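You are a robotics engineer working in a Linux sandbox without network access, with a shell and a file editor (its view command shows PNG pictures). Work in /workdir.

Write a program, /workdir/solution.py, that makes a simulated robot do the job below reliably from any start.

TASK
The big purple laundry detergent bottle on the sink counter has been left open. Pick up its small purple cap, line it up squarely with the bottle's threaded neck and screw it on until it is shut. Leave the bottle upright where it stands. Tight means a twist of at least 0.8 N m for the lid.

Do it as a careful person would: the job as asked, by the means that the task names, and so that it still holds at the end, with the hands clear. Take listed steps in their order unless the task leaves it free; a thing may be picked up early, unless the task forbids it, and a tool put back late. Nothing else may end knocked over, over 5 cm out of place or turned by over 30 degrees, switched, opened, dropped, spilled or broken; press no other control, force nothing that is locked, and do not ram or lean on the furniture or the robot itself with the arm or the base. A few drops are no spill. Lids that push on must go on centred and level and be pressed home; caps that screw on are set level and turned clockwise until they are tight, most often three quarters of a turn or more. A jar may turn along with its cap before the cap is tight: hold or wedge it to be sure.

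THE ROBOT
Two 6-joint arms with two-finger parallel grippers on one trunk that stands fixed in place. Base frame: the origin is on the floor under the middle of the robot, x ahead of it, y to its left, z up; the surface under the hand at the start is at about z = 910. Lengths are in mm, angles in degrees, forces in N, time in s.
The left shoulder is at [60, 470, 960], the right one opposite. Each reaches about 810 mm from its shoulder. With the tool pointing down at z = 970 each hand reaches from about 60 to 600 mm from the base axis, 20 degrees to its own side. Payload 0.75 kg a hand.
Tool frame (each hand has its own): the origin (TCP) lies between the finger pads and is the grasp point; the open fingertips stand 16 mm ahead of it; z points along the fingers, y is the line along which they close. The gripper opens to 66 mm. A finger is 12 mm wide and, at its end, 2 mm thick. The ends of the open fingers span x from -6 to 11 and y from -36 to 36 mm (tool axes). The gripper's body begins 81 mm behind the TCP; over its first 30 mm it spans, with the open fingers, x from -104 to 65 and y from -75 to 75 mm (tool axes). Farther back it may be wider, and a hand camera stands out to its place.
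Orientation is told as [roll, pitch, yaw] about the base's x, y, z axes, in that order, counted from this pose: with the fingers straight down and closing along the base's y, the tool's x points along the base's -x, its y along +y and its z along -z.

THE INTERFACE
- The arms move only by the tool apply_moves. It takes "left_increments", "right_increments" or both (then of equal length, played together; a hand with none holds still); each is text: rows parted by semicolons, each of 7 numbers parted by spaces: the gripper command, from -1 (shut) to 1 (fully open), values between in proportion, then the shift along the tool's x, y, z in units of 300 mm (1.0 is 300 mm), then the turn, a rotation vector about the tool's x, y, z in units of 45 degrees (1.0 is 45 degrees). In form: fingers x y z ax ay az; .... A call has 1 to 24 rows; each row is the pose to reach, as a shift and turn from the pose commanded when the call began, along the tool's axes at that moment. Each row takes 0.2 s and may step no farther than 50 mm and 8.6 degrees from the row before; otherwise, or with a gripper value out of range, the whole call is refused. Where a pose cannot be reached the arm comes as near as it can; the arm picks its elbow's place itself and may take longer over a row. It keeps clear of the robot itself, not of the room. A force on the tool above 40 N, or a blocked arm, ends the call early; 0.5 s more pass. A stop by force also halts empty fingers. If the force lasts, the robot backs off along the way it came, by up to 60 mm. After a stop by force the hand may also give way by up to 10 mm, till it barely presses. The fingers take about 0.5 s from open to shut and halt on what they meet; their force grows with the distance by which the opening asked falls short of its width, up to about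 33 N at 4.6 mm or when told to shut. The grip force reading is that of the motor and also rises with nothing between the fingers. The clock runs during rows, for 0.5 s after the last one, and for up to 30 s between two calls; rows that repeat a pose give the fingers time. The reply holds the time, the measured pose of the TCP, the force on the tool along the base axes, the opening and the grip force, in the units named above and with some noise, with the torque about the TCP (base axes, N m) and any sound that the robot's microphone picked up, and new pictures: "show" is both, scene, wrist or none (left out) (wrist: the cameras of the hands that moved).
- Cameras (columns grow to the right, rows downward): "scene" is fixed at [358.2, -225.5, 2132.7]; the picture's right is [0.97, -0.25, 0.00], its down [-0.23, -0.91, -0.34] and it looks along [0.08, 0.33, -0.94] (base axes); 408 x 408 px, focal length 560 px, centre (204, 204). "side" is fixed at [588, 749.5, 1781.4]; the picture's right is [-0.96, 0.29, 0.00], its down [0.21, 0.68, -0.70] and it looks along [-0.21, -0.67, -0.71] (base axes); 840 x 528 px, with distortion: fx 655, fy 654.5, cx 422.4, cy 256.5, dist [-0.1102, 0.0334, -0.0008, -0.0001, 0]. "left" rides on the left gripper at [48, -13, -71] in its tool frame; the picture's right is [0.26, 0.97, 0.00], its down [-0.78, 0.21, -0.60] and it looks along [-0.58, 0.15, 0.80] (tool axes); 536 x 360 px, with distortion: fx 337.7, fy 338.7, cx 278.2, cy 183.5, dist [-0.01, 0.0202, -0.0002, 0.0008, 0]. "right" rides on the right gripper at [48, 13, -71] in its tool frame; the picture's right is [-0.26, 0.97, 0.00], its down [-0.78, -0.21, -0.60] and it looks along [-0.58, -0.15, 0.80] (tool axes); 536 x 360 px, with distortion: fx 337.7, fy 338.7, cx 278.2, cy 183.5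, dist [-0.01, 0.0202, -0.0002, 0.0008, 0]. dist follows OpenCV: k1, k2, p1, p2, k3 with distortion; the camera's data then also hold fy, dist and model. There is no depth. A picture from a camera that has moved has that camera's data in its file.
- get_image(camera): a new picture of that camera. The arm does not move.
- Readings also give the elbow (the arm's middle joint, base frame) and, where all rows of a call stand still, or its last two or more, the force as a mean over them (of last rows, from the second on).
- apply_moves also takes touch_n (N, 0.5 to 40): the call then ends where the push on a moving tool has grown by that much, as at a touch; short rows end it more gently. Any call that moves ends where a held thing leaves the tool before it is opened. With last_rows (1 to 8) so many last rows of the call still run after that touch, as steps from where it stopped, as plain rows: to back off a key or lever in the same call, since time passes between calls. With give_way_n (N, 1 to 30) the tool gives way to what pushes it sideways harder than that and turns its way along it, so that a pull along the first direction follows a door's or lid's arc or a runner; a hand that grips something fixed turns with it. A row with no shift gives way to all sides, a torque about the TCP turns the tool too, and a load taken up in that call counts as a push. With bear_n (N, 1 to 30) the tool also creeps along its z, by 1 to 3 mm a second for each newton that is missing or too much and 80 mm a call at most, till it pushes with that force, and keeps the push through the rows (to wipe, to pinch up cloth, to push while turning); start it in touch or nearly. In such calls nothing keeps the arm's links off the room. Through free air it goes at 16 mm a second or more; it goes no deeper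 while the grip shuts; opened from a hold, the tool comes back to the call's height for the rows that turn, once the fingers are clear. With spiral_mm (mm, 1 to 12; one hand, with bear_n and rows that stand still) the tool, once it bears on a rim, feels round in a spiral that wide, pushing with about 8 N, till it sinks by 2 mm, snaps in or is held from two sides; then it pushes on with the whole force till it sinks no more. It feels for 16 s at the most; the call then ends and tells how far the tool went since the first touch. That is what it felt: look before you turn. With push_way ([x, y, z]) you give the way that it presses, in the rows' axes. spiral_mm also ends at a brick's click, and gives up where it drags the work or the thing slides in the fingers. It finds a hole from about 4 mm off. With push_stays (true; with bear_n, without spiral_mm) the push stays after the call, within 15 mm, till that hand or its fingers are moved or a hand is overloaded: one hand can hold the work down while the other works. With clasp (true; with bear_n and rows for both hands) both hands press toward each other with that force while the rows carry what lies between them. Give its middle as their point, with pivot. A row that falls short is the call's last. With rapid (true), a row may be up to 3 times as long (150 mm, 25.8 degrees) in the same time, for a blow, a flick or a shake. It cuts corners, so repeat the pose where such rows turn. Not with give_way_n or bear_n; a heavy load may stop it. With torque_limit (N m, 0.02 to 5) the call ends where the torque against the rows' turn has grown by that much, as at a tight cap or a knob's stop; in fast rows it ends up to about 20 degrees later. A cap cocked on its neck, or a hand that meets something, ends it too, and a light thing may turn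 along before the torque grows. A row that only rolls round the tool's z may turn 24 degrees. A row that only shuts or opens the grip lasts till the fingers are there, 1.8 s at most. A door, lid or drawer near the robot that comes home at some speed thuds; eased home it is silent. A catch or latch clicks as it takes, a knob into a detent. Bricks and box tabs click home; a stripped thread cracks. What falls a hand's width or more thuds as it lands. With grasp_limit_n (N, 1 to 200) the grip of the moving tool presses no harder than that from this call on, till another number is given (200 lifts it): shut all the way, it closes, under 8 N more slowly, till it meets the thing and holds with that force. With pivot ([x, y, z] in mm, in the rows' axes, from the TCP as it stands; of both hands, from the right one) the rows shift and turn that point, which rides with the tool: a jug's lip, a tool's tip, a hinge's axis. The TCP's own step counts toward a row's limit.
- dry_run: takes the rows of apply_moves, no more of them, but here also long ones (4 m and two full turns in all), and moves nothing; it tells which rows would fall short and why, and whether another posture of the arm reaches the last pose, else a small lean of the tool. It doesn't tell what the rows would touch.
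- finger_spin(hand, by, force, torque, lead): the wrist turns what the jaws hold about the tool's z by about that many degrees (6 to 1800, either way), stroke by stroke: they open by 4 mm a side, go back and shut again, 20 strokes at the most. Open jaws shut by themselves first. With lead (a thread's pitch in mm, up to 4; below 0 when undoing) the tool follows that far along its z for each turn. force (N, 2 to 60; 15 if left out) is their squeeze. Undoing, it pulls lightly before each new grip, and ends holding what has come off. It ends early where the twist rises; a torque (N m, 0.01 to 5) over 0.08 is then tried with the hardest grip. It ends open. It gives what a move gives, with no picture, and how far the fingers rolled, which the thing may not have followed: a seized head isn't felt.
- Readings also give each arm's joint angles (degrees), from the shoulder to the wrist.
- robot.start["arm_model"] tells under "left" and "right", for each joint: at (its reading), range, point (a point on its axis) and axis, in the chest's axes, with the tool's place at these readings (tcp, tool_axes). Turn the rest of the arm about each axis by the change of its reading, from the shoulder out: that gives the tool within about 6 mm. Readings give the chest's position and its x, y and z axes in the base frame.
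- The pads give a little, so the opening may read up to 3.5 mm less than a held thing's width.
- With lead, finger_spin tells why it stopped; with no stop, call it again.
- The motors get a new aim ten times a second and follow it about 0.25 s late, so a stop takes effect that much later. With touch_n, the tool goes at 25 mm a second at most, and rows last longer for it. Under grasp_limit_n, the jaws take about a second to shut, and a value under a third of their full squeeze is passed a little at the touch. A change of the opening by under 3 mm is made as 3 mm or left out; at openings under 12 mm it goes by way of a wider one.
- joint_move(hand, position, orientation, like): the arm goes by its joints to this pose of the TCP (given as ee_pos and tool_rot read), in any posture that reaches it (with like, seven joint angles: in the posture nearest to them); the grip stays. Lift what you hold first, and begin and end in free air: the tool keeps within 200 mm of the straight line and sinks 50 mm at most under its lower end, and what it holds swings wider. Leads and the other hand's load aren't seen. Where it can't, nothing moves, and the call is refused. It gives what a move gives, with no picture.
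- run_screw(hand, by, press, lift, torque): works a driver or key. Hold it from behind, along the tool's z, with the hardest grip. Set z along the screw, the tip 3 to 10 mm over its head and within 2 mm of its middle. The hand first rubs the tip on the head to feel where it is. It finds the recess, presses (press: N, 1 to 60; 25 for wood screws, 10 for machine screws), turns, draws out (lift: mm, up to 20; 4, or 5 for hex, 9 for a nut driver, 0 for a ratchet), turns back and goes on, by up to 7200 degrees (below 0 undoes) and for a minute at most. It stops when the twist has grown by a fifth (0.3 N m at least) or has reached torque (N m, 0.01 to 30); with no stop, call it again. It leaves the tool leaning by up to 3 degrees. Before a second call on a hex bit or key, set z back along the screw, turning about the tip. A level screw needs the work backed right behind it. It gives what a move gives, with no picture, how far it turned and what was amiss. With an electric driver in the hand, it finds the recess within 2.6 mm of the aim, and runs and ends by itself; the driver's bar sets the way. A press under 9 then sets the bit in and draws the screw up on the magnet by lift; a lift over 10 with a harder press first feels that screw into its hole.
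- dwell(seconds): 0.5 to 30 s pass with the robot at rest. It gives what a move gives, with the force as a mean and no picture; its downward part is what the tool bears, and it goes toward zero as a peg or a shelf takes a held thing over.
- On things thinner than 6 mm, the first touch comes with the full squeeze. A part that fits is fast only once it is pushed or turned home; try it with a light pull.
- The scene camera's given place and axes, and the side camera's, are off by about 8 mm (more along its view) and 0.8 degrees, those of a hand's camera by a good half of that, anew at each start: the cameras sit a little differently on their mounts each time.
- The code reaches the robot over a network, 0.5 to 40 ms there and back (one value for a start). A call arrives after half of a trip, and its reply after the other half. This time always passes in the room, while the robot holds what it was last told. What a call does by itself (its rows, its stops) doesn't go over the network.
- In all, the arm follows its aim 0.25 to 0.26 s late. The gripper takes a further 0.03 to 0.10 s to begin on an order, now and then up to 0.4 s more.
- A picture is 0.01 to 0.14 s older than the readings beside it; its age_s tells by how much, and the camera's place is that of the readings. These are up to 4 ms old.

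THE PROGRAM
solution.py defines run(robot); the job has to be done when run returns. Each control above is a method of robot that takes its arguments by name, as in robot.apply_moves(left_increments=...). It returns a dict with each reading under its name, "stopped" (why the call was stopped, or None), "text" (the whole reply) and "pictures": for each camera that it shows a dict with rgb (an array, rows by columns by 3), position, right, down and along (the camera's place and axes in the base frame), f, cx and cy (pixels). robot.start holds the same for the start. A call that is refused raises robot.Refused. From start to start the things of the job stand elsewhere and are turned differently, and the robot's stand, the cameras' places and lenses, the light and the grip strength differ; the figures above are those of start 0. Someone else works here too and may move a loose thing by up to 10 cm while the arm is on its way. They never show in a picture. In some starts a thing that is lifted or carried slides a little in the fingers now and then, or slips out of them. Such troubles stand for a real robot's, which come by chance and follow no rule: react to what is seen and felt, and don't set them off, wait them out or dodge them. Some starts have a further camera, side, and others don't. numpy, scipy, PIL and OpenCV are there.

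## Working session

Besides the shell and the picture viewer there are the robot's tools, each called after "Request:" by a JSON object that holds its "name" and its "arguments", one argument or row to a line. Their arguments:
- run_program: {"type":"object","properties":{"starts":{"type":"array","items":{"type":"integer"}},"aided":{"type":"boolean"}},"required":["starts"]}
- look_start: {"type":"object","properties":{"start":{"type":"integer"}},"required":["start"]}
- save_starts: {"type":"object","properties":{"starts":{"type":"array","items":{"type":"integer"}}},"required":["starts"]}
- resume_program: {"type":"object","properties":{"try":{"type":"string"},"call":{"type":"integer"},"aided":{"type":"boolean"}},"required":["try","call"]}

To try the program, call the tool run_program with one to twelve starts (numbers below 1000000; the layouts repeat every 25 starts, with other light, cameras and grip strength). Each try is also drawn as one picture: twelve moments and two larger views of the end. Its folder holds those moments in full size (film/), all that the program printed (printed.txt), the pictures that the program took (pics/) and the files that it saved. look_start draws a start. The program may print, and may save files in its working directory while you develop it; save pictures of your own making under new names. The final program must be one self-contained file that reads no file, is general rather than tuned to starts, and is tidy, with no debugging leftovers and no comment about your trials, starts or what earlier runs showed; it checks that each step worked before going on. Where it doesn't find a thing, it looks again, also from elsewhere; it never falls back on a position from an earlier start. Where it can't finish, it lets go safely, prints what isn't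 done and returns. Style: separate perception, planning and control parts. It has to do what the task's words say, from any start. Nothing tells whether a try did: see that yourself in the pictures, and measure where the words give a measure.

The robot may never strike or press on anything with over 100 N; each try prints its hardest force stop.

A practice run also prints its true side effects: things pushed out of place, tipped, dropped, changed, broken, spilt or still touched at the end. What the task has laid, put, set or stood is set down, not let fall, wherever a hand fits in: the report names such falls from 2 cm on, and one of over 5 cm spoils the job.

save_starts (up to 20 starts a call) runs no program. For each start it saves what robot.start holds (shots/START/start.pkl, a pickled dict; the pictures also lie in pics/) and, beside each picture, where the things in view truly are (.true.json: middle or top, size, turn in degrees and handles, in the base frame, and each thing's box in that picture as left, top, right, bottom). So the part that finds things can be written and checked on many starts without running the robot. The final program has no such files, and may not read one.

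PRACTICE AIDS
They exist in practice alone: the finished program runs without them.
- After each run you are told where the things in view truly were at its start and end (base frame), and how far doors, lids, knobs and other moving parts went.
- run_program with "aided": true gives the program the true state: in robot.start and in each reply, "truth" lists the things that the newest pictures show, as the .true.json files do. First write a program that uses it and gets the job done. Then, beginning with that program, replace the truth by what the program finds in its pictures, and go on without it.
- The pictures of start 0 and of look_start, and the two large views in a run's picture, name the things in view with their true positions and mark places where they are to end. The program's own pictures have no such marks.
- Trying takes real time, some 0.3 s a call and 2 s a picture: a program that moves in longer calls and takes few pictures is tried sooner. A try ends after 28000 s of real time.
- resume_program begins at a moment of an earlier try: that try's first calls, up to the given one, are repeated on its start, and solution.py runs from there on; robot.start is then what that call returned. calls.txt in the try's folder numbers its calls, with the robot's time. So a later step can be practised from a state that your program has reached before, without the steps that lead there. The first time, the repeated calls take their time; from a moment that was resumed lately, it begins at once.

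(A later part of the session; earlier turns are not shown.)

Request:
{"name": "run_program", "arguments": {
  "starts": [50,51,53,58,59,47,48,64,49,52,61,65],
  "aided": true
}}

```text
start 50: the program ran to its end; ended at 145 s after 88 calls; force stops 0; side effects: none; picture: runs/035_start50/film.png
truly, at the start (base frame, mm): laundry detergent middle [541.0, 192.0, 1051.0], turned -33.0 degrees; dish cloth middle [530.0, -640.0, 911.0], its own corners [[709.0, -767.0, 911.0], [660.0, -471.0, 911.0], [359.0, -515.0, 911.0], [411.0, -814.0, 911.0]], 100% lying open; dinner plate middle [510.0, -250.0, 920.0], turned 90.0 degrees
truly, at the end (base frame, mm): laundry detergent middle [542.0, 191.0, 1051.0], turned -33.0 degrees; lid middle [542.0, 191.0, 1179.0], turned 127.0 degrees; sponge middle [450.0, 20.0, 926.0]; dinner plate middle [510.0, -250.0, 920.0], turned 90.0 degrees; dishwasher power button middle [339.0, -50.0, 771.0], slid to -0.0 (shut 0.0, open 2.0); dishwasher program dial middle [330.0, -110.0, 777.0], turned to 0.0 degrees (shut 0.0, open 240.0); tap spout middle [789.0, 545.0, 1182.0], turned to 0.0 degrees (shut 0.0, open 60.0); mug middle [758.0, -66.0, 958.0], turned 130.0 degrees
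truly, parts that move: tap spout turns from 0 (shut) to 60 (open) degrees: 0 at the start, 0 to 0 on the way, 0 at the end; dishwasher program dial turns from 0 (shut) to 240 (open) degrees: 0 at the start, 0 to 0 on the way, 0 at the end; dishwasher power button slides from 0 (shut) to 2 (open) mm: -0 at the start, -0 to -0 on the way, -0 at the end; candles drawer slides from 0 (shut) to 95 (open) mm: -0 at the start, -0 to -0 on the way, -0 at the end

start 51: the program ran to its end; ended at 115 s after 77 calls; force stops 0; side effects: none; picture: runs/035_start51/film.png
truly, at the start (base frame, mm): laundry detergent middle [572.0, 76.0, 1051.0], turned 172.0 degrees; dinner plate middle [460.0, -300.0, 920.0], turned 90.0 degrees; dish cloth middle [480.0, -690.0, 911.0], its own corners [[659.0, -817.0, 911.0], [610.0, -521.0, 911.0], [309.0, -565.0, 911.0], [361.0, -864.0, 911.0]], 100% lying open; tap spout middle [739.0, 495.0, 1182.0], turned to 0.0 degrees (shut 0.0, open 60.0)
truly, at the end (base frame, mm): laundry detergent middle [569.0, 78.0, 1051.0], turned 173.0 degrees; lid middle [569.0, 78.0, 1179.0], turned 120.0 degrees; sponge middle [400.0, -30.0, 926.0]; dinner plate middle [460.0, -300.0, 920.0], turned 90.0 degrees; dishwasher program dial middle [280.0, -160.0, 777.0], turned to 0.0 degrees (shut 0.0, open 240.0); mug middle [708.0, -116.0, 958.0], turned 130.0 degrees; tap spout middle [739.0, 495.0, 1182.0], turned to 0.0 degrees (shut 0.0, open 60.0); candles drawer middle [796.0, 265.0, 1500.0], slid to 0.0 (shut 0.0, open 95.0)
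truly, parts that move: tap spout turns from 0 (shut) to 60 (open) degrees: 0 at the start, 0 to 0 on the way, 0 at the end; dishwasher program dial turns from 0 (shut) to 240 (open) degrees: 0 at the start, 0 to 0 on the way, 0 at the end; candles drawer slides from 0 (shut) to 95 (open) mm: 0 at the start, 0 to 0 on the way, 0 at the end

start 53: the program ran to its end; ended at 116 s after 76 calls; force stops 0; side effects: none; picture: runs/035_start53/film.png
truly, at the start (base frame, mm): laundry detergent middle [614.0, 172.0, 1051.0], turned 2.0 degrees; dish cloth middle [480.0, -640.0, 911.0], its own corners [[659.0, -767.0, 911.0], [610.0, -471.0, 911.0], [309.0, -515.0, 911.0], [361.0, -814.0, 911.0]], 100% lying open; dinner plate middle [460.0, -250.0, 920.0], turned 90.0 degrees; kitchen roll middle [600.0, -760.0, 1026.0], turned 90.0 degrees; tap spout middle [739.0, 545.0, 1182.0], turned to 0.0 degrees (shut 0.0, open 60.0)
truly, at the end (base frame, mm): laundry detergent middle [614.0, 172.0, 1051.0], turned 2.0 degrees; lid middle [614.0, 172.0, 1179.0], turned 132.0 degrees; sponge middle [400.0, 20.0, 926.0]; dinner plate middle [460.0, -250.0, 920.0], turned 90.0 degrees; mug middle [708.0, -66.0, 958.0], turned 130.0 degrees; tap spout middle [739.0, 545.0, 1182.0], turned to 0.0 degrees (shut 0.0, open 60.0); dishwasher program dial middle [280.0, -110.0, 777.0], turned to 0.0 degrees (shut 0.0, open 240.0); candles drawer middle [796.0, 315.0, 1500.0], slid to -0.0 (shut 0.0, open 95.0); tap lever middle [817.0, 485.0, 982.0], turned to 0.0 degrees (shut 0.0, open 40.0)
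truly, parts that move: tap spout turns from 0 (shut) to 60 (open) degrees: 0 at the start, 0 to 0 on the way, 0 at the end; dishwasher program dial turns from 0 (shut) to 240 (open) degrees: 0 at the start, 0 to 0 on the way, 0 at the end; candles drawer slides from 0 (shut) to 95 (open) mm: -0 at the start, -0 to -0 on the way, -0 at the end; tap lever turns from 0 (shut) to 40 (open) degrees: 0 at the start, 0 to 0 on the way, 0 at the end; ginger drawer slides from 0 (shut) to 95 (open) mm: 0 at the start, 0 to 0 on the way, 0 at the end; bouillon drawer slides from 0 (shut) to 95 (open) mm: 0 at the start, 0 to 0 on the way, 0 at the end

start 58: the program ran to its end; ended at 116 s after 77 calls; force stops 0; side effects: none; picture: runs/035_start58/film.png
truly, at the start (base frame, mm): laundry detergent middle [530.0, 129.0, 1051.0], turned 172.0 degrees; dinner plate middle [460.0, -300.0, 920.0], turned 90.0 degrees; dish cloth middle [480.0, -690.0, 911.0], its own corners [[659.0, -817.0, 911.0], [610.0, -521.0, 911.0], [309.0, -565.0, 911.0], [361.0, -864.0, 911.0]], 100% lying open; tap spout middle [739.0, 495.0, 1182.0], turned to 0.0 degrees (shut 0.0, open 60.0)
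truly, at the end (base frame, mm): laundry detergent middle [528.0, 130.0, 1051.0], turned 172.0 degrees; lid middle [528.0, 130.0, 1179.0], turned 123.0 degrees; sponge middle [400.0, -30.0, 926.0]; dinner plate middle [460.0, -300.0, 920.0], turned 90.0 degrees; dishwasher power button middle [289.0, -100.0, 771.0], slid to -0.0 (shut 0.0, open 2.0); dishwasher program dial middle [280.0, -160.0, 777.0], turned to 0.0 degrees (shut 0.0, open 240.0); mug middle [708.0, -116.0, 958.0], turned 130.0 degrees; tap spout middle [739.0, 495.0, 1182.0], turned to 0.0 degrees (shut 0.0, open 60.0)
truly, parts that move: tap spout turns from 0 (shut) to 60 (open) degrees: 0 at the start, 0 to 0 on the way, 0 at the end; dishwasher program dial turns from 0 (shut) to 240 (open) degrees: 0 at the start, 0 to 0 on the way, 0 at the end; dishwasher power button slides from 0 (shut) to 2 (open) mm: -0 at the start, -0 to -0 on the way, -0 at the end; candles drawer slides from 0 (shut) to 95 (open) mm: 0 at the start, 0 to 0 on the way, 0 at the end

start 59: the program ran to its end; ended at 127 s after 86 calls; force stops 0; side effects: none; picture: runs/035_start59/film.png
truly, at the start (base frame, mm): laundry detergent middle [586.0, 117.0, 1051.0], turned -5.0 degrees; dish cloth middle [480.0, -640.0, 911.0], its own corners [[659.0, -767.0, 911.0], [610.0, -471.0, 911.0], [309.0, -515.0, 911.0], [361.0, -814.0, 911.0]], 100% lying open; dinner plate middle [460.0, -250.0, 920.0], turned 90.0 degrees; kitchen roll middle [600.0, -760.0, 1026.0], turned 90.0 degrees; tap spout middle [739.0, 545.0, 1182.0], turned to 0.0 degrees (shut 0.0, open 60.0)
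truly, at the end (base frame, mm): laundry detergent middle [586.0, 117.0, 1051.0], turned -5.0 degrees; lid middle [586.0, 117.0, 1179.0], turned 119.0 degrees; sponge middle [400.0, 20.0, 926.0]; dinner plate middle [460.0, -250.0, 920.0], turned 90.0 degrees; mug middle [708.0, -66.0, 958.0], turned 130.0 degrees; dishwasher program dial middle [280.0, -110.0, 777.0], turned to 0.0 degrees (shut 0.0, open 240.0); candles drawer middle [796.0, 315.0, 1500.0], slid to 0.0 (shut 0.0, open 95.0); tap spout middle [739.0, 545.0, 1182.0], turned to 0.0 degrees (shut 0.0, open 60.0)
truly, parts that move: tap spout turns from 0 (shut) to 60 (open) degrees: 0 at the start, 0 to 0 on the way, 0 at the end; dishwasher program dial turns from 0 (shut) to 240 (open) degrees: 0 at the start, 0 to 0 on the way, 0 at the end; candles drawer slides from 0 (shut) to 95 (open) mm: 0 at the start, 0 to 0 on the way, 0 at the end

start 47: the program ran to its end; ended at 152 s after 94 calls; force stops 0; side effects: none; picture: runs/035_start47/film.png
truly, at the start (base frame, mm): laundry detergent middle [532.0, 204.0, 1051.0], turned 26.0 degrees; dish cloth middle [480.0, -640.0, 911.0], its own corners [[659.0, -767.0, 911.0], [610.0, -471.0, 911.0], [309.0, -515.0, 911.0], [361.0, -814.0, 911.0]], 100% lying open; dinner plate middle [460.0, -250.0, 920.0], turned 90.0 degrees; dishwasher start button middle [289.0, -390.0, 771.0], slid to -0.0 (shut 0.0, open 2.0); kitchen roll middle [600.0, -760.0, 1026.0], turned 90.0 degrees
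truly, at the end (base frame, mm): laundry detergent middle [532.0, 204.0, 1051.0], turned 25.0 degrees; lid middle [532.0, 204.0, 1179.0], turned 123.0 degrees; sponge middle [400.0, 20.0, 926.0]; dinner plate middle [460.0, -250.0, 920.0], turned 90.0 degrees; dishwasher power button middle [289.0, -50.0, 771.0], slid to -0.0 (shut 0.0, open 2.0); dishwasher program dial middle [280.0, -110.0, 777.0], turned to 0.0 degrees (shut 0.0, open 240.0); mug middle [708.0, -66.0, 958.0], turned 130.0 degrees; tap spout middle [739.0, 545.0, 1182.0], turned to 0.0 degrees (shut 0.0, open 60.0); candles drawer middle [796.0, 315.0, 1500.0], slid to -0.0 (shut 0.0, open 95.0)
truly, parts that move: dishwasher start button slides from 0 (shut) to 2 (open) mm: -0 at the start, -0 to -0 on the way, -0 at the end; tap spout turns from 0 (shut) to 60 (open) degrees: 0 at the start, 0 to 0 on the way, 0 at the end; dishwasher program dial turns from 0 (shut) to 240 (open) degrees: 0 at the start, 0 to 0 on the way, 0 at the end; dishwasher power button slides from 0 (shut) to 2 (open) mm: -0 at the start, -0 to -0 on the way, -0 at the end; candles drawer slides from 0 (shut) to 95 (open) mm: -0 at the start, -0 to -0 on the way, -0 at the end

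start 48: the program ran to its end; ended at 269 s after 181 calls; force stops 0; side effects: detergent/cap is still touched; picture: runs/035_start48/film.png
truly, at the start (base frame, mm): laundry detergent middle [587.0, 133.0, 1051.0], turned -59.0 degrees; dinner plate middle [460.0, -300.0, 920.0], turned 90.0 degrees; dish cloth middle [480.0, -690.0, 911.0], its own corners [[659.0, -817.0, 911.0], [610.0, -521.0, 911.0], [309.0, -565.0, 911.0], [361.0, -864.0, 911.0]], 100% lying open; tap spout middle [739.0, 495.0, 1182.0], turned to 0.0 degrees (shut 0.0, open 60.0)
truly, at the end (base frame, mm): laundry detergent middle [583.0, 136.0, 1051.0], turned -57.0 degrees; lid middle [502.0, 191.0, 1239.0], turned -65.0 degrees; sponge middle [400.0, -28.0, 926.0]; dinner plate middle [460.0, -300.0, 920.0], turned 90.0 degrees; mug middle [708.0, -116.0, 958.0], turned 130.0 degrees; dishwasher power button middle [289.0, -100.0, 771.0], slid to -0.0 (shut 0.0, open 2.0); dishwasher program dial middle [280.0, -160.0, 777.0], turned to 0.0 degrees (shut 0.0, open 240.0); tap spout middle [739.0, 495.0, 1182.0], turned to 0.0 degrees (shut 0.0, open 60.0); candles drawer middle [796.0, 265.0, 1500.0], slid to -0.0 (shut 0.0, open 95.0)
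truly, parts that move: tap spout turns from 0 (shut) to 60 (open) degrees: 0 at the start, 0 to 0 on the way, 0 at the end; dishwasher program dial turns from 0 (shut) to 240 (open) degrees: 0 at the start, 0 to 0 on the way, 0 at the end; dishwasher power button slides from 0 (shut) to 2 (open) mm: -0 at the start, -0 to -0 on the way, -0 at the end; top sink counter drawer slides from 0 (shut) to 475 (open) mm: 0 at the start, 0 to 0 on the way, 0 at the end; candles drawer slides from 0 (shut) to 95 (open) mm: -0 at the start, -0 to -0 on the way, -0 at the end; ginger drawer slides from 0 (shut) to 95 (open) mm: 0 at the start, 0 to 0 on the way, 0 at the end; bouillon drawer slides from 0 (shut) to 95 (open) mm: 0 at the start, 0 to 0 on the way, 0 at the end; tap lever turns from 0 (shut) to 40 (open) degrees: 0 at the start, 0 to 0 on the way, 0 at the end

start 64: the program ran to its end; ended at 205 s after 106 calls; force stops 0; side effects: none; picture: runs/035_start64/film.png
truly, at the start (base frame, mm): laundry detergent middle [601.0, 119.0, 1051.0], turned 56.0 degrees; dish cloth middle [480.0, -640.0, 911.0], its own corners [[659.0, -767.0, 911.0], [610.0, -471.0, 911.0], [309.0, -515.0, 911.0], [361.0, -814.0, 911.0]], 100% lying open; dinner plate middle [460.0, -250.0, 920.0], turned 90.0 degrees; kitchen roll middle [600.0, -760.0, 1026.0], turned 90.0 degrees; tap spout middle [739.0, 545.0, 1182.0], turned to 0.0 degrees (shut 0.0, open 60.0)
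truly, at the end (base frame, mm): laundry detergent middle [601.0, 119.0, 1051.0], turned 56.0 degrees; sponge middle [400.0, 20.0, 926.0]; lid middle [464.0, 82.0, 939.0], turned 69.0 degrees; dinner plate middle [460.0, -250.0, 920.0], turned 90.0 degrees; dishwasher program dial middle [280.0, -110.0, 777.0], turned to 0.0 degrees (shut 0.0, open 240.0); mug middle [708.0, -66.0, 958.0], turned 130.0 degrees
truly, parts that move: tap spout turns from 0 (shut) to 60 (open) degrees: 0 at the start, 0 to 0 on the way, 0 at the end; dishwasher program dial turns from 0 (shut) to 240 (open) degrees: 0 at the start, 0 to 0 on the way, 0 at the end; candles drawer slides from 0 (shut) to 95 (open) mm: -0 at the start, -0 to -0 on the way, -0 at the end

start 49: the program ran to its end; ended at 139 s after 84 calls; force stops 2, the hardest at 40 N; side effects: none; picture: runs/035_start49/film.png
truly, at the start (base frame, mm): laundry detergent middle [660.0, 189.0, 1051.0], turned 149.0 degrees; dish cloth middle [480.0, -590.0, 911.0], its own corners [[659.0, -717.0, 911.0], [610.0, -421.0, 911.0], [309.0, -465.0, 911.0], [361.0, -764.0, 911.0]], 100% lying open; dinner plate middle [460.0, -200.0, 920.0], turned 90.0 degrees; kitchen roll middle [600.0, -710.0, 1026.0], turned 90.0 degrees
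truly, at the end (base frame, mm): laundry detergent middle [660.0, 189.0, 1051.0], turned 149.0 degrees; dinner plate middle [460.0, -200.0, 920.0], turned 90.0 degrees; dish cloth middle [480.0, -590.0, 911.0], its own corners [[659.0, -717.0, 911.0], [610.0, -421.0, 911.0], [309.0, -465.0, 911.0], [361.0, -764.0, 911.0]], 100% lying open; kitchen roll middle [600.0, -710.0, 1026.0], turned 90.0 degrees; sponge middle [398.0, 72.0, 926.0]; cereal bowl middle [720.0, -300.0, 941.0], turned 90.0 degrees
truly, parts that move: tap spout turns from 0 (shut) to 60 (open) degrees: 0 at the start, 0 to 0 on the way, 0 at the end; candles drawer slides from 0 (shut) to 95 (open) mm: -0 at the start, -0 to -0 on the way, -0 at the end; tap lever turns from 0 (shut) to 40 (open) degrees: 0 at the start, 0 to 0 on the way, 0 at the end

start 52: the program ran to its end; ended at 156 s after 97 calls; force stops 6, the hardest at 40 N; side effects: none; picture: runs/035_start52/film.png
truly, at the start (base frame, mm): laundry detergent middle [416.0, 144.0, 1051.0], turned -33.0 degrees; dinner plate middle [460.0, -300.0, 920.0], turned 90.0 degrees; dish cloth middle [480.0, -690.0, 911.0], its own corners [[659.0, -817.0, 911.0], [610.0, -521.0, 911.0], [309.0, -565.0, 911.0], [361.0, -864.0, 911.0]], 100% lying open; dishwasher start button middle [289.0, -440.0, 771.0], slid to -0.0 (shut 0.0, open 2.0); tap spout middle [739.0, 495.0, 1182.0], turned to 0.0 degrees (shut 0.0, open 60.0)
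truly, at the end (base frame, mm): laundry detergent middle [398.0, 144.0, 1051.0], turned -43.0 degrees; dinner plate middle [460.0, -300.0, 920.0], turned 90.0 degrees; tap spout middle [739.0, 495.0, 1182.0], turned to 0.0 degrees (shut 0.0, open 60.0); lid middle [379.0, -156.0, 930.0], turned 102.0 degrees; dish cloth middle [480.0, -690.0, 911.0], its own corners [[659.0, -817.0, 911.0], [610.0, -521.0, 911.0], [309.0, -565.0, 911.0], [361.0, -864.0, 911.0]], 100% lying open; dishwasher start button middle [289.0, -440.0, 771.0], slid to -0.0 (shut 0.0, open 2.0); cereal bowl middle [720.0, -400.0, 941.0], turned 90.0 degrees
truly, parts that move: dishwasher start button slides from 0 (shut) to 2 (open) mm: -0 at the start, -0 to -0 on the way, -0 at the end; tap spout turns from 0 (shut) to 60 (open) degrees: 0 at the start, 0 to 0 on the way, 0 at the end; dishwasher program dial turns from 0 (shut) to 240 (open) degrees: 0 at the start, 0 to 0 on the way, 0 at the end; dishwasher power button slides from 0 (shut) to 2 (open) mm: -0 at the start, -0 to -0 on the way, -0 at the end

start 61: the program ran to its end; ended at 73 s after 41 calls; force stops 0; side effects: none; picture: runs/035_start61/film.png
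truly, at the start (base frame, mm): laundry detergent middle [469.0, 0.0, 1051.0], turned -56.0 degrees; dinner plate middle [460.0, -450.0, 920.0], turned 90.0 degrees; lid middle [520.0, -250.0, 930.0], turned 90.0 degrees; sponge middle [400.0, -180.0, 926.0]; dishwasher program dial middle [280.0, -310.0, 777.0], turned to 0.0 degrees (shut 0.0, open 240.0)
truly, at the end (base frame, mm): laundry detergent middle [469.0, 0.0, 1051.0], turned -56.0 degrees; dinner plate middle [460.0, -450.0, 920.0], turned 90.0 degrees; tap spout middle [739.0, 345.0, 1182.0], turned to 0.0 degrees (shut 0.0, open 60.0); lid middle [516.0, -234.0, 930.0], turned 92.0 degrees; sponge middle [400.0, -180.0, 926.0]; mug middle [708.0, -266.0, 958.0], turned 130.0 degrees
truly, parts that move: dishwasher program dial turns from 0 (shut) to 240 (open) degrees: 0 at the start, 0 to 0 on the way, 0 at the end; tap spout turns from 0 (shut) to 60 (open) degrees: 0 at the start, 0 to 0 on the way, 0 at the end

start 65: the program ran to its end; ended at 443 s after 279 calls; force stops 0; side effects: none; picture: runs/035_start65/film.png
truly, at the start (base frame, mm): laundry detergent middle [546.0, 68.0, 1051.0], turned -158.0 degrees; dinner plate middle [460.0, -350.0, 920.0], turned 90.0 degrees; dish cloth middle [480.0, -740.0, 911.0], its own corners [[659.0, -867.0, 911.0], [610.0, -571.0, 911.0], [309.0, -615.0, 911.0], [361.0, -914.0, 911.0]], 100% lying open; tap spout middle [739.0, 445.0, 1182.0], turned to 0.0 degrees (shut 0.0, open 60.0); lid middle [520.0, -150.0, 930.0], turned 90.0 degrees
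truly, at the end (base frame, mm): laundry detergent middle [544.0, 67.0, 1051.0], turned -157.0 degrees; dinner plate middle [460.0, -350.0, 920.0], turned 90.0 degrees; tap spout middle [739.0, 445.0, 1182.0], turned to 0.0 degrees (shut 0.0, open 60.0); lid middle [544.0, 67.0, 1177.0], turned -137.0 degrees; cereal bowl middle [720.0, -450.0, 941.0], turned 90.0 degrees; sponge middle [400.0, -80.0, 926.0]
truly, parts that move: tap spout turns from 0 (shut) to 60 (open) degrees: 0 at the start, 0 to 0 on the way, 0 at the end; dishwasher program dial turns from 0 (shut) to 240 (open) degrees: 0 at the start, 0 to 0 on the way, 0 at the end; tap lever turns from 0 (shut) to 40 (open) degrees: 0 at the start, 0 to 0 on the way, 0 at the end; candles drawer slides from 0 (shut) to 95 (open) mm: -0 at the start, -0 to -0 on the way, -0 at the end
```

```bash
cd /workdir; for d in runs/035_*; do echo "${d##*_}: $(grep -E 'FAULT|^=> [0-9]+ slip|Trouble|Not done|STOP|TXT|Error' $d/out.txt | sed 's/  */ /g' | cut -c1-75 | tr '\n' ';') $(grep '^T ' $d/out.txt | tail -1 | cut -c1-90)"; done
```

```text
start47: ! FAULT dropR 120;! 30 TXT heard: thud;Trouble: the cap has left the right hand.;=> 88 slip_on 1.0; T 93 lau [532, 204, 1051] y25 t0 lid [532, 204, 1179] y123 t0 rel 98
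start48: ! FAULT dropP 0;! 48 TXT heard: thud;Trouble: the cap is not to be seen in the left hand.;=> 115 slip_on 0.0;Trouble: the cap did not go over the neck.;=> 133 slip_on 0.0;Trouble: the cap did not go over the neck.;=> 156 slip_on 0.0;Trouble: the cap did not go over the neck.;=> 178 slip_on 0.0;Trouble: the cap did not go over the neck.; T 181 lau [583, 136, 1051] y-57 t0 lid [502, 191, 1239] y-65 t179 rel -8
start49: ! FAULT noseat 0;Trouble: injected.;Trouble: injected.;! 68 STOP stopped in row 13 (left hand): the force on the tool passed its l;! 69 STOP stopped in row 10 (left hand): the force on the tool passed its l;! 81 TXT right hand out of reach, approached as far as the arm can: row 8 (;Not done: ['the cap is not on the bottle', 'the cap is not tight']; T 66 lau [660, 189, 1051] y149 t0 lid [597, 204, 1202] y128 t11 rel -21
start50: ! FAULT cap (100, 0);Trouble: the cap is no longer where it was.;=> 82 slip_on 1.0; T 82 lau [542, 191, 1051] y-33 t0 lid [542, 191, 1179] y127 t0 rel 160
start51: ! FAULT cap (-70, -70);=> 71 slip_on 1.0; T 76 lau [569, 78, 1051] y173 t0 lid [569, 78, 1179] y120 t0 rel -53
start52: ! FAULT noseat 0;Trouble: injected.;Trouble: injected.;! 74 STOP stopped in row 14 (left hand): the force on the tool passed its l;! 75 STOP stopped in row 6 (left hand): the force on the tool passed its li;! 76 STOP stopped in row 6 (left hand): the force on the tool passed its li;Trouble: the left hand did not get to its place.;! 80 STOP stopped in row 16 (left hand): the force on the tool passed its l;! 81 STOP stopped in row 6 (left hand): the force on the tool passed its li;! 87 STOP stopped in row 7 (left hand): the force on the tool passed its li;Trouble: the right hand did not get to its place.;Not done: ['the cap is not on the bottle', 'the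 cap is not tight', 'the han; T 97 lau [398, 144, 1051] y-43 t0 lid [379, -156, 930] y102 t0 rel 145
start53: ! FAULT cap (-60, 80);=> 70 slip_on 1.0; T 75 lau [614, 172, 1051] y2 t0 lid [614, 172, 1179] y132 t0 rel 130
start58: ! FAULT bottle (80, -60);=> 71 slip_on 1.0; T 76 lau [528, 130, 1051] y172 t0 lid [528, 130, 1179] y123 t0 rel -49
start59: ! FAULT late (-50, 80);Trouble: the neck is not to be seen.;=> 80 slip_on 1.0; T 85 lau [586, 117, 1051] y-5 t0 lid [586, 117, 1179] y119 t0 rel 124
start61: ! FAULT nopass 0;Trouble: injected.;Trouble: injected.;Not done: ['the cap is not on the bottle', 'the cap is not tight']; T 41 lau [469, 0, 1051] y-56 t0 lid [516, -234, 930] y92 t0 rel 148
start64: ! FAULT dropL 0;! 60 TXT heard: thud;Trouble: the cap is not to be seen in the left hand.;Trouble: the cap is no longer where it was.;Trouble: the cap is no longer where it was.;Trouble: the cap is no longer where it was.;Trouble: the cap is no longer where it was.; T 63 lau [601, 119, 1051] y56 t0 lid [464, 82, 939] y69 t90 rel 13
start65: ! FAULT handle 45;=> 67 slip_on 1.0;Not done: []; T 272 lau [544, 67, 1051] y-157 t0 lid [544, 67, 1177] y-137 t0 rel 20
```

```bash
cd /workdir; cat dev/build.sh; wc -l dev/src/*.py; cat dev/src/5_job.py
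```

```text
#!/bin/bash
# build.sh [final] : dev/src -> dev/sol.py ; solution.py = spy wrapper or the pure file
cd /workdir; cat dev/src/*.py > dev/sol.py; python3 -m pyflakes dev/sol.py 2>/dev/null; python3 -c "import sys;sys.path.insert(0,'dev');import sol"
if [ "$1" = final ]; then cp dev/sol.py solution.py; else printf "import sys\nsys.path.insert(0,'/workdir/dev')\nimport spy,sol\nrun=spy.spy(sol.run)\n" > solution.py; fi
  110 dev/src/1_head.py
  332 dev/src/2_perception.py
  146 dev/src/3_planning.py
  194 dev/src/4_arm.py
  503 dev/src/5_job.py
 1285 total
class Job:
    PASSING_PLACE = np.array([390.0, -95.0, COUNTER + 320])
    CARRYING_DIP, HOOK_TIP = 15.0, 12
    PICK_DEPTH, TURN_DEPTH = -3.0, 16.0
    STAND_OFF = 55.0
    HANDLE_WINDOW = (-18.0, 28.0)
    TIGHT, ENOUGH = 1.3, 0.95

    def __init__(self, robot):
        self.robot = robot
        readings = dict(robot.start)
        self.left = Arm(robot, readings, "left")
        self.right = Arm(robot, readings, "right", planar=True)
        self.bottle = self.cap = self.cap_place = self.clutter = None
        self.dip = self.home = self.home_yaw = self.stand = None
        self.seated = self.braced = self.tight = self.restored = False
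        self.sidesteps = cycle((0.0, 0.0, 2.0, -2.0, 0.0, 3.5, -3.5))

    # Looking

    def fixed_view(self, camera="scene"):
        return View(self.robot.get_image(camera=camera)["pictures"][camera])

    def views_of_counter(self):
        for camera in ("scene", "side"):
            if camera in self.robot.start["pictures"]:
                yield self.fixed_view(camera)
        for heading in (35, 15, 55):
            position = self.right.links.shoulder + 380 * direction(heading) + 300 * UP
            self.right.go(position, slant(heading, 65), within=8)
            yield self.right.look()

    def survey(self):
        """Find the bottle and the loose cap."""
        bottle = None
        for view in self.views_of_counter():
            bottle = bottle or find_bottle(view)
            if not bottle:
                continue
            if self.clutter is None:
                self.clutter = clutter_around(view, bottle)
            cap = find_cap(view, bottle)
            if cap:
                self.bottle, self.cap, self.cap_place = bottle, cap, cap.mouth
                return
        raise Trouble("the cap is not to be seen" if bottle else "the bottle is not to be seen")

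    def see_bottle(self, least=-180, most=179):
        """Measure the bottle, turned by least to most, from the right hand and from above; gives the latter view."""
        yaws = self.bottle.yaw + np.arange(least, most + 1, 6)
        for _ in range(3):
            aimed_at = self.bottle.foot
            self.right.go(*watch_pose(self.right.links, aimed_at), within=10)
            views = [self.right.look(), self.fixed_view()]
            bottle = fit_bottle(views, aimed_at, yaws, self.seated)
            if bottle.match < 0.6:
                self.bottle = find_bottle(views[1]) or self.bottle
                continue
            self.bottle = fit_bottle(views, bottle.foot, bottle.yaw + np.arange(-6, 7, 2), self.seated)
            if norm((bottle.foot - aimed_at) * LEVEL) < 55:
                return views[1]
        raise Trouble("the bottle is not to be seen")

    def see_held_cap(self, arm, learn=True):
        """Measure how the cap sits in the hand; gives the view."""
        view = arm.look(learn)
        cap = fit_cylinder(view, arm.cap(), CAP_RINGS, tilt_spread=4)
        for span in (8, 22):
            if cap.seen < 0.55:
                other = locate_cylinder(view, arm.cap(), CAP_RINGS, span, tilt_spread=6)
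                cap = other if other.seen > cap.seen + 0.05 else cap
        if cap.seen < 0.25 or not arm.holds_cap():
            raise Trouble(f"the cap is not to be seen in the {arm.hand} hand")
        arm.note_cap(cap)
        return view

    def see_seated_cap(self):
        view, over_bottle = self.left.look(), Cylinder(self.bottle.foot * LEVEL + self.cap.top * UP)
        for guess, span in ((self.cap, 20), (self.cap, 45), (over_bottle, 45)):
            cap = locate_cylinder(view, guess, SEATED_RINGS, span)
            if cap.seen > 0.4:
                self.cap = cap
                return
        raise Trouble("the cap is not to be seen on the bottle")

    # Bringing the cap to the bottle

    def prepare(self):
        """Measure the hands' cameras and joints."""
        for arm in (self.left, self.right):
            arm.sync()
            for dip in (35, 45, 25):
                arm.go(*arm.links.facing(rest_pose(arm.links)[0], dip), within=8)
                if arm.calibrate():
                    break
            else:
                raise Trouble(f"the {arm.hand} camera does not show the fingers")
            arm.look()
        for swing in (28, -32, 0):
            self.left.go(*rest_pose(self.left.links, swing), within=8)
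            self.left.look()

    def pick_cap(self):
        right = self.right
        for back, rise, steeper, within in ((100, 100, 12, 8), (45, 25, 0, 3), (15, 8, 0, 1.5)):
            for _ in range(3):
                aimed_at, dip = self.cap.top, picking_dip(right.links, self.cap.top)
                right.go(*right.links.facing(aimed_at + rise * UP, dip + steeper, back), within=within)
                cap = find_cap(right.look(), self.bottle, [aimed_at])
                if not cap:
                    raise Trouble("the cap is no longer where it was")
                self.cap = cap
                if norm(cap.top - aimed_at) < 0.4 * back + 6:
                    break
                right.go(right.pose()[0] * LEVEL + UP * (COUNTER + 140), within=10)
        right.go(*right.links.facing(self.cap.top - self.PICK_DEPTH * UP, dip), step=5, within=1.2)
        right.note_cap(self.cap)
        right.set_grip(-1)
        right.move(right.pose()[0] + 14 * UP, step=2.5)
        right.move(*right.links.facing(self.cap.top + 50 * UP, dip, 20), step=10)
        if not right.holds_cap():
            raise Trouble("the cap was not picked up")

    def pass_cap(self):
        """Pass the cap from the right hand to the left, whose fingers go in flat under the right ones."""
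        left, right, place = self.left, self.right, self.PASSING_PLACE
        dip = picking_dip(right.links, self.cap.top)
        outward = min(right.links.distance(place), right.links.distance(self.bottle.foot) - 170)
        below = right.links.shoulder * LEVEL + outward * direction(right.links.heading(right.pose()[0]))
        for position in (below + UP * (COUNTER + 160), below + UP * place[2], place):
            right.go(*right.links.facing(position, dip), within=8)
            if not right.holds_cap():
                raise Trouble("the cap has left the right hand")
        self.see_held_cap(right)
        cap = right.cap()
        depth = np.clip((cap.top - right.pose()[0]) @ cap.axis + 30, 24, 28)
        for back, steeper, span, within in ((62, 8, 35, 3), (32, 2, 10, 1.2), (6, 0, 8, 1.2)):
            cap = locate_cylinder(left.look(), cap, CAP_RINGS, span, tilt_spread=4)
            if cap.seen < 0.3 or not right.holds_cap():
                raise Trouble("the cap is not to be seen in the right hand")
            position, axes = left.links.facing(cap.top - depth * cap.axis, self.CARRYING_DIP + steeper, back)
            left.go(position, tilt_onto(UP, cap.axis) @ axes, step=8, within=within)
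        left.note_cap(cap)
        left.set_grip(-1)
        if not left.holds_cap():
            left.set_grip(1)
            left.move(*left.links.facing(position, self.CARRYING_DIP, 60), step=8)
            raise Trouble("the left hand missed the cap")

    def part_hands(self):
        """The right hand leaves the cap to the left, which takes it toward the bottle."""
        left, right = self.left, self.right
        right.set_grip(0.88)
        position, axes = right.pose()
        dip = np.degrees(np.arcsin(-axes[2, 2]))
        right.move(position - 25 * axes[:, 2], step=6, hold=0)
        right.go(*right.links.facing(position + 45 * UP, dip - 8, 35), step=10, within=5)
        right.go(*right.links.facing(position + 45 * UP, 42, 130), within=10)
        right.set_grip(1)
        left.go(*left.links.facing(self.PASSING_PLACE + 30 * UP, 30, 50), within=15)
        left.go(*waiting_pose(left.links, self.bottle.foot), within=10)

    def holding(self, mouth, tip=0.0):
        """The left hand's pose that has the cap's mouth here, level or with its far edge tipped down."""
        heading, held = self.left.links.heading(mouth), self.left.held
        axes = slant(heading, self.CARRYING_DIP)
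        axes = turn(tip * direction(heading + 90)) @ tilt_onto(axes @ held.axis, UP) @ axes
        return mouth - axes @ held.mouth, axes

    def find_neck(self):
        """Close in on the neck, seen just under the held cap; gives the middle of the thread's top.

        The wrist is bent as it will be over the neck, so that what is off in it is off alike in both places.
        """
        left, neck = self.left, Cylinder(self.bottle.foot * LEVEL + UP * (COUNTER + RIM_HEIGHT))
        for distance, span in ((215, 35), (160, 12)):
            for rise in (0, 6, -6):
                axes = self.holding(neck.top, self.HOOK_TIP - 1)[1]
                left.go(peering_place(left.mount[0], left.held, axes, neck.top + rise * UP, distance), axes, within=3)
                seen = locate_cylinder(self.see_held_cap(left), neck, NECK_RINGS, span)
                if seen.seen > 0.7:
                    break
            else:
                raise Trouble("the neck is not to be seen")
            neck = seen
        return neck.top + UP * (THREAD_TOP - RIM_HEIGHT)

    def sunk(self, thread):
        """How far the held cap has gone down over the thread."""
        return thread[2] - self.left.cap().mouth[2]

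    def slip_on(self, thread):
        """Hook the cap's far edge behind the neck, draw it level and lower it; tells whether it went down."""
        left, out = self.left, direction(self.left.links.heading(thread))
        left.go(*self.holding(thread + 20 * UP - 70 * out), within=4)
        for _ in range(4):
            over = thread + 14 * UP + 5 * out
            tip = next((t for t in range(self.HOOK_TIP, -6, -1) if left.links.slack(*self.holding(over, t)) > -2), -6)
            beyond = out * np.clip(0.6 * tip, -5, 5)
            left.go(*self.holding(thread + 14 * UP + beyond, tip), step=12, within=1)
            self.see_held_cap(left, learn=False)
            if norm((left.cap().mouth - thread - beyond) * LEVEL) < 1.5:
                break
        left.move(*self.holding(thread - 5 * UP + beyond, tip), step=3, loaded=True)
        left.move(*self.holding(thread - 8 * UP - 0.4 * beyond, tip), step=1.5, loaded=True)
        if self.sunk(thread) < 1.5:
            return False
        left.move(*self.holding(thread - 16 * UP), step=1.5, loaded=True)
        if self.sunk(thread) < 6:
            return False
        left.move(*self.holding(left.cap().mouth * LEVEL + UP * (thread[2] - SEAT_DEPTH - 3)), step=3, loaded=True)
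        self.see_held_cap(left, learn=False)
        return self.sunk(thread) > SEAT_DEPTH - 10

    def seat_cap(self):
        """Set the cap over the neck and leave it there; plan where the bottle can be turned and held."""
        left = self.left
        self.see_held_cap(left)
        overhead = self.see_bottle()
        thread = self.find_neck()
        if self.home is None or norm(thread - self.home) > 25:
            self.home, self.home_yaw = thread, self.bottle.yaw
            clutter = self.clutter - fit_bottle([overhead], self.bottle.foot, [self.bottle.yaw]).foot
            self.stand = thread + turning_shift(self.right.links, left.links, self.bottle.foot, clutter)
        self.dip, heading = screwing_dip(left.links, self.bottle.foot), left.links.heading(thread)
        if self.slip_on(thread + next(self.sidesteps) * direction(heading + 90)):
            self.leave_cap()
            self.see_seated_cap()
            self.seated = thread[2] - self.cap.mouth[2] > SEAT_DEPTH - 6
            if self.seated:
                return
            self.take_cap(heading)
        left.move(left.pose()[0] + UP * (self.sunk(thread) + 22), step=4, loaded=True)
        left.go(*self.holding(thread + 22 * UP - 100 * direction(heading)), within=6)
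        raise Trouble("the cap did not go over the neck")

    def put_cap_on(self):
        left = self.left
        left.links.planar = True
        if not left.holds_cap():
            if not self.right.holds_cap():
                self.withdraw()
                self.survey()
            left.go(*left.links.facing(self.PASSING_PLACE, self.CARRYING_DIP + 15, 120), within=8)
            if not self.right.holds_cap():
                self.pick_cap()
            self.pass_cap()
        if self.right.holds_cap():
            self.part_hands()
        self.seat_cap()

    # Turning the seated cap

    def at_cap(self, heading, back=0.0):
        return (self.cap.top - self.TURN_DEPTH * UP - back * direction(heading),
                slant(heading, self.dip + 6 * back / self.STAND_OFF))

    def hand_heading(self):
        return heading_of(self.left.pose(self.left.goal)[1][:, 1]) - 90

    def swing_to(self, heading):
        """Swing the open hand round the cap, well clear of it."""
        self.left.links.planar, now = False, self.hand_heading()
        headings = np.linspace(now, now + wrap(heading - now), 2 + int(abs(wrap(heading - now)) / 4))[1:]
        self.left.follow([self.at_cap(h, self.STAND_OFF) for h in headings])

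    def take_cap(self, heading):
        left = self.left
        self.swing_to(heading)
        for _ in range(3):
            self.see_seated_cap()
            left.go(*self.at_cap(heading, 30), step=12)
            left.go(*self.at_cap(heading), step=8, within=2)
            left.note_cap(self.cap)
            left.held.top[1] = 0
            left.set_grip(-1)
            if left.holds_cap():
                return
            self.leave_cap()
        raise Trouble("the cap could not be gripped")

    def leave_cap(self):
        left = self.left
        left.relax()
        left.set_grip(1)
        self.cap, heading = Cylinder(left.cap().top), self.hand_heading()
        left.move(left.pose()[0] - 28 * direction(heading), step=7)
        left.move(*self.at_cap(heading, self.STAND_OFF), step=12)

    def twist(self, angle, shift=np.zeros(3)):
        """Turn the gripped cap about its upright axis, anticlockwise by angle, and shift it meanwhile."""
        left = self.left
        position, axes = left.pose(left.goal)
        top = position + axes @ left.held.top
        count = 1 + int(max(abs(angle) / 2.5, norm(shift) / 3))
        turns = [(s, turn(UP * angle * s) @ axes) for s in np.arange(1, count + 1) / count]
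        return left.follow([(top + shift * s - r @ left.held.top, r) for s, r in turns], loaded=True)

    def way_to_stand(self, longest):
        way = (self.stand - self.left.cap().top) * LEVEL
        return way * min(1, longest / max(norm(way), 1e-9))

    def slide_to_stand(self, sense):
        """Slide the bottle by its gripped cap; twisted to and fro, it slides rather than tips."""
        for _ in range(6):
            way = self.way_to_stand(12)
            if norm(way) < 3:
                break
            self.twist(-10 * sense, way / 2)
            self.twist(10 * sense, way / 2)

    def swing_limit(self):
        places = (self.cap.top, self.stand * LEVEL + self.cap.top * UP)
        return min(widest_swing(self.left.links, top - self.TURN_DEPTH * UP, self.dip) for top in places)

    def stroke(self, angle):
        """One stroke of at most this angle, after which the bottle is measured again."""
        angle = np.clip(angle, -2 * self.swing_limit(), 2 * self.swing_limit())
        self.take_cap(self.left.links.heading(self.cap.top) - angle / 2)
        self.twist(angle, self.way_to_stand(0.6 * abs(angle)))
        self.slide_to_stand(1 if angle > 0 else -1)
        self.leave_cap()
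        self.see_bottle(min(angle, 0) - 18, max(angle, 0) + 18)

    def present_handle(self):
        """Screw on until the bottle, which turns along once the cap is snug, offers its handle to the right hand."""
        for _ in range(20):
            angle = handle_angle(self.right.links, self.bottle)
            if not self.HANDLE_WINDOW[0] < angle < self.HANDLE_WINDOW[1]:
                self.stroke(-((angle - 5) % 360))
            elif norm((self.stand - self.cap.top) * LEVEL) > 10:
                self.stroke(-2)
            else:
                return
        raise Trouble("the handle did not come round")

    def hold_handle(self):
        right = self.right
        for _ in range(3):
            dip = holding_dip(right.links, self.bottle.handle)
            right.go(*right.links.facing(self.bottle.handle, dip, 110), within=5)
            seen = fit_bottle([right.look()], self.bottle.foot, [self.bottle.yaw], capped=True)
            handle = seen.handle if seen.match > 0.7 else self.bottle.handle
            self.braced = True
            right.set_grip(0.64)
            right.go(*right.links.facing(handle, dip, 35), within=2)
            right.go(*right.links.facing(handle, dip), step=7, within=3)
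            right.set_grip(-1)
            if right.grips(HANDLE_RADIUS):
                return
            self.leave_handle()
            self.see_bottle(-30, 30)
        raise Trouble("the handle could not be gripped")

    def leave_handle(self):
        right = self.right
        right.relax()
        right.set_grip(0.64)
        position, axes = right.pose()
        right.move(position - 45 * axes[:, 2], step=8)
        right.move(position - 110 * axes[:, 2])
        right.set_grip(1)
        self.braced = False

    def idle_twists(self, headings):
        """What the left arm's own friction adds to the twist that it reads at each heading after the first."""
        twists = []
        for heading in headings:
            self.swing_to(heading)
            twists.append(self.left.reading("torque")[2])
        return np.convolve(np.pad(twists[1:], 1, "edge"), np.ones(3) / 3, "valid")

    def hard_stroke(self, heading, idle_twists, step):
        """Turn in small steps until the cap is tight, while the right hand leans against it; gives the twists."""
        left, right = self.left, self.right
        self.take_cap(heading)
        right.relax()
        rest, lean, twists = right.angles()[0], 0.0, [0.0]
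        for idle in idle_twists:
            if not self.twist(-step):
                break
            twists.append(left.reading("torque")[2] - idle)
            self.tight = np.mean(twists[-2:]) > self.TIGHT
            if self.tight:
                break
            push = np.clip(2 * (rest - right.angles()[0]), -0.8, 0.8)
            if abs(push) > 0.2 and abs(lean + push) < 5:
                ran = right.command([right.aim + np.eye(6)[0] * push * s for s in (0.5, 1, 1)])
                lean = lean + push if ran else 0.0
        left.relax()
        right.relax()
        self.leave_cap()
        return twists

    def tighten(self, step=4.0):
        """Where the fingers slip before the full twist, it will do that they keep up enough for a long way."""
        facing = self.left.links.heading(self.cap.top)
        headings = np.arange(facing + 15, facing - self.swing_limit() - 1, -step)
        idle_twists, enough = self.idle_twists(headings), 0
        for _ in range(12):
            enough += sum(twist > self.ENOUGH for twist in self.hard_stroke(headings[0], idle_twists, step))
            self.tight = self.tight or enough >= 12
            if self.tight:
                return
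            if not self.right.grips(HANDLE_RADIUS):
                raise Trouble("the handle has left the right hand")
        raise Trouble("the cap did not get tight")

    def screw_tight(self):
        if not self.tight:
            self.present_handle()
            self.hold_handle()
            self.tighten()
            self.leave_handle()

    def put_back(self):
        """Turn the bottle as it stood, by its cap, and slide it back. A cap that is not tight goes clockwise only."""
        self.free_bottle()
        self.see_bottle(-48, 24)
        for _ in range(10):
            angle = wrap(self.home_yaw - self.bottle.yaw)
            if abs(angle) <= 8:
                self.stand = self.home
                self.see_seated_cap()
                self.restored = norm((self.cap.top - self.home) * LEVEL) <= 10
                if self.restored:
                    return
            self.stroke(angle if self.tight or angle <= 8 else angle - 360)
        raise Trouble("the bottle is not back in its place")

    # The whole job

    def withdraw(self):
        """Take both hands, open, to their resting poses."""
        for arm in (self.left, self.right):
            (position, axes), rest = arm.pose(), rest_pose(arm.links)
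            if arm.grip < 1:
                arm.set_grip(1)
            if norm(position - rest[0]) > 40:
                arm.move(position - 50 * unit(axes[:, 2] * LEVEL) + UP * max(0, rest[0][2] - position[2]))
                arm.go(*rest, within=20)

    def free_bottle(self):
        if self.seated and self.left.grip < 1:
            self.leave_cap()
        if self.braced:
            self.leave_handle()

    def start_afresh(self):
        """After a trouble, let go of the capped bottle and find how it stands."""
        self.free_bottle()
        if self.seated:
            self.see_bottle()
            if norm((self.bottle.foot - self.cap.top) * LEVEL) > 35:
                self.cap = Cylinder(self.bottle.foot * LEVEL + self.cap.top * UP)

    def set_cap_down(self, arm):
        """Lower the loose cap onto a bare spot of the counter and let go of it there."""
        spot = bare_spot(arm.links, self.bottle.foot, self.clutter, self.cap_place)
        level_dip = np.degrees(np.arctan2(-arm.held.axis[2], -arm.held.axis[0]))
        axes = slant(arm.links.heading(spot), max(level_dip, SETTING_DIP))
        edge = circle(arm.held.mouth, arm.held.axis, CAP_RADIUS) @ axes.T
        position, out = spot - edge.mean(0) * LEVEL - edge[:, 2].min() * UP, unit(axes[:, 2] * LEVEL)
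        arm.go(position + 320 * UP - 120 * out, axes, within=15)
        arm.go(position + 30 * UP, axes, within=4)
        arm.move(position - 6 * UP, step=4, loaded=True)
        arm.set_grip(1)
        arm.move(position - 50 * axes[:, 2], step=8)

    def insist(self, step, tries):
        """Try a step until it works; tells whether it did."""
        for attempt in range(tries):
            try:
                if attempt:
                    self.start_afresh()
                step()
                return True
            except (Trouble, self.robot.Refused) as trouble:
                print(f"Trouble: {trouble}.")
        return False

    def let_go(self):
        self.free_bottle()
        for arm in (self.left, self.right):
            if arm.holds_cap():
                self.set_cap_down(arm)
        self.withdraw()

    def do(self):
        """Do the job; gives what is left undone."""
        if self.insist(self.survey, 2) and self.insist(self.prepare, 2) and self.insist(self.put_cap_on, 12):
            self.insist(self.screw_tight, 3)
            self.insist(self.put_back, 3)
        clear = self.insist(self.let_go, 3)
        checks = {"the cap is not on the bottle": self.seated, "the cap is not tight": self.tight,
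                  "the bottle is not as it stood": self.restored or not self.seated,
                  "the hands are not clear": clear}
        return [fault for fault, good in checks.items() if not good]


def run(robot):
    undone = Job(robot).do()
    print(f"Not done: {'; '.join(undone)}." if undone else "The cap is screwed on tight.")
```

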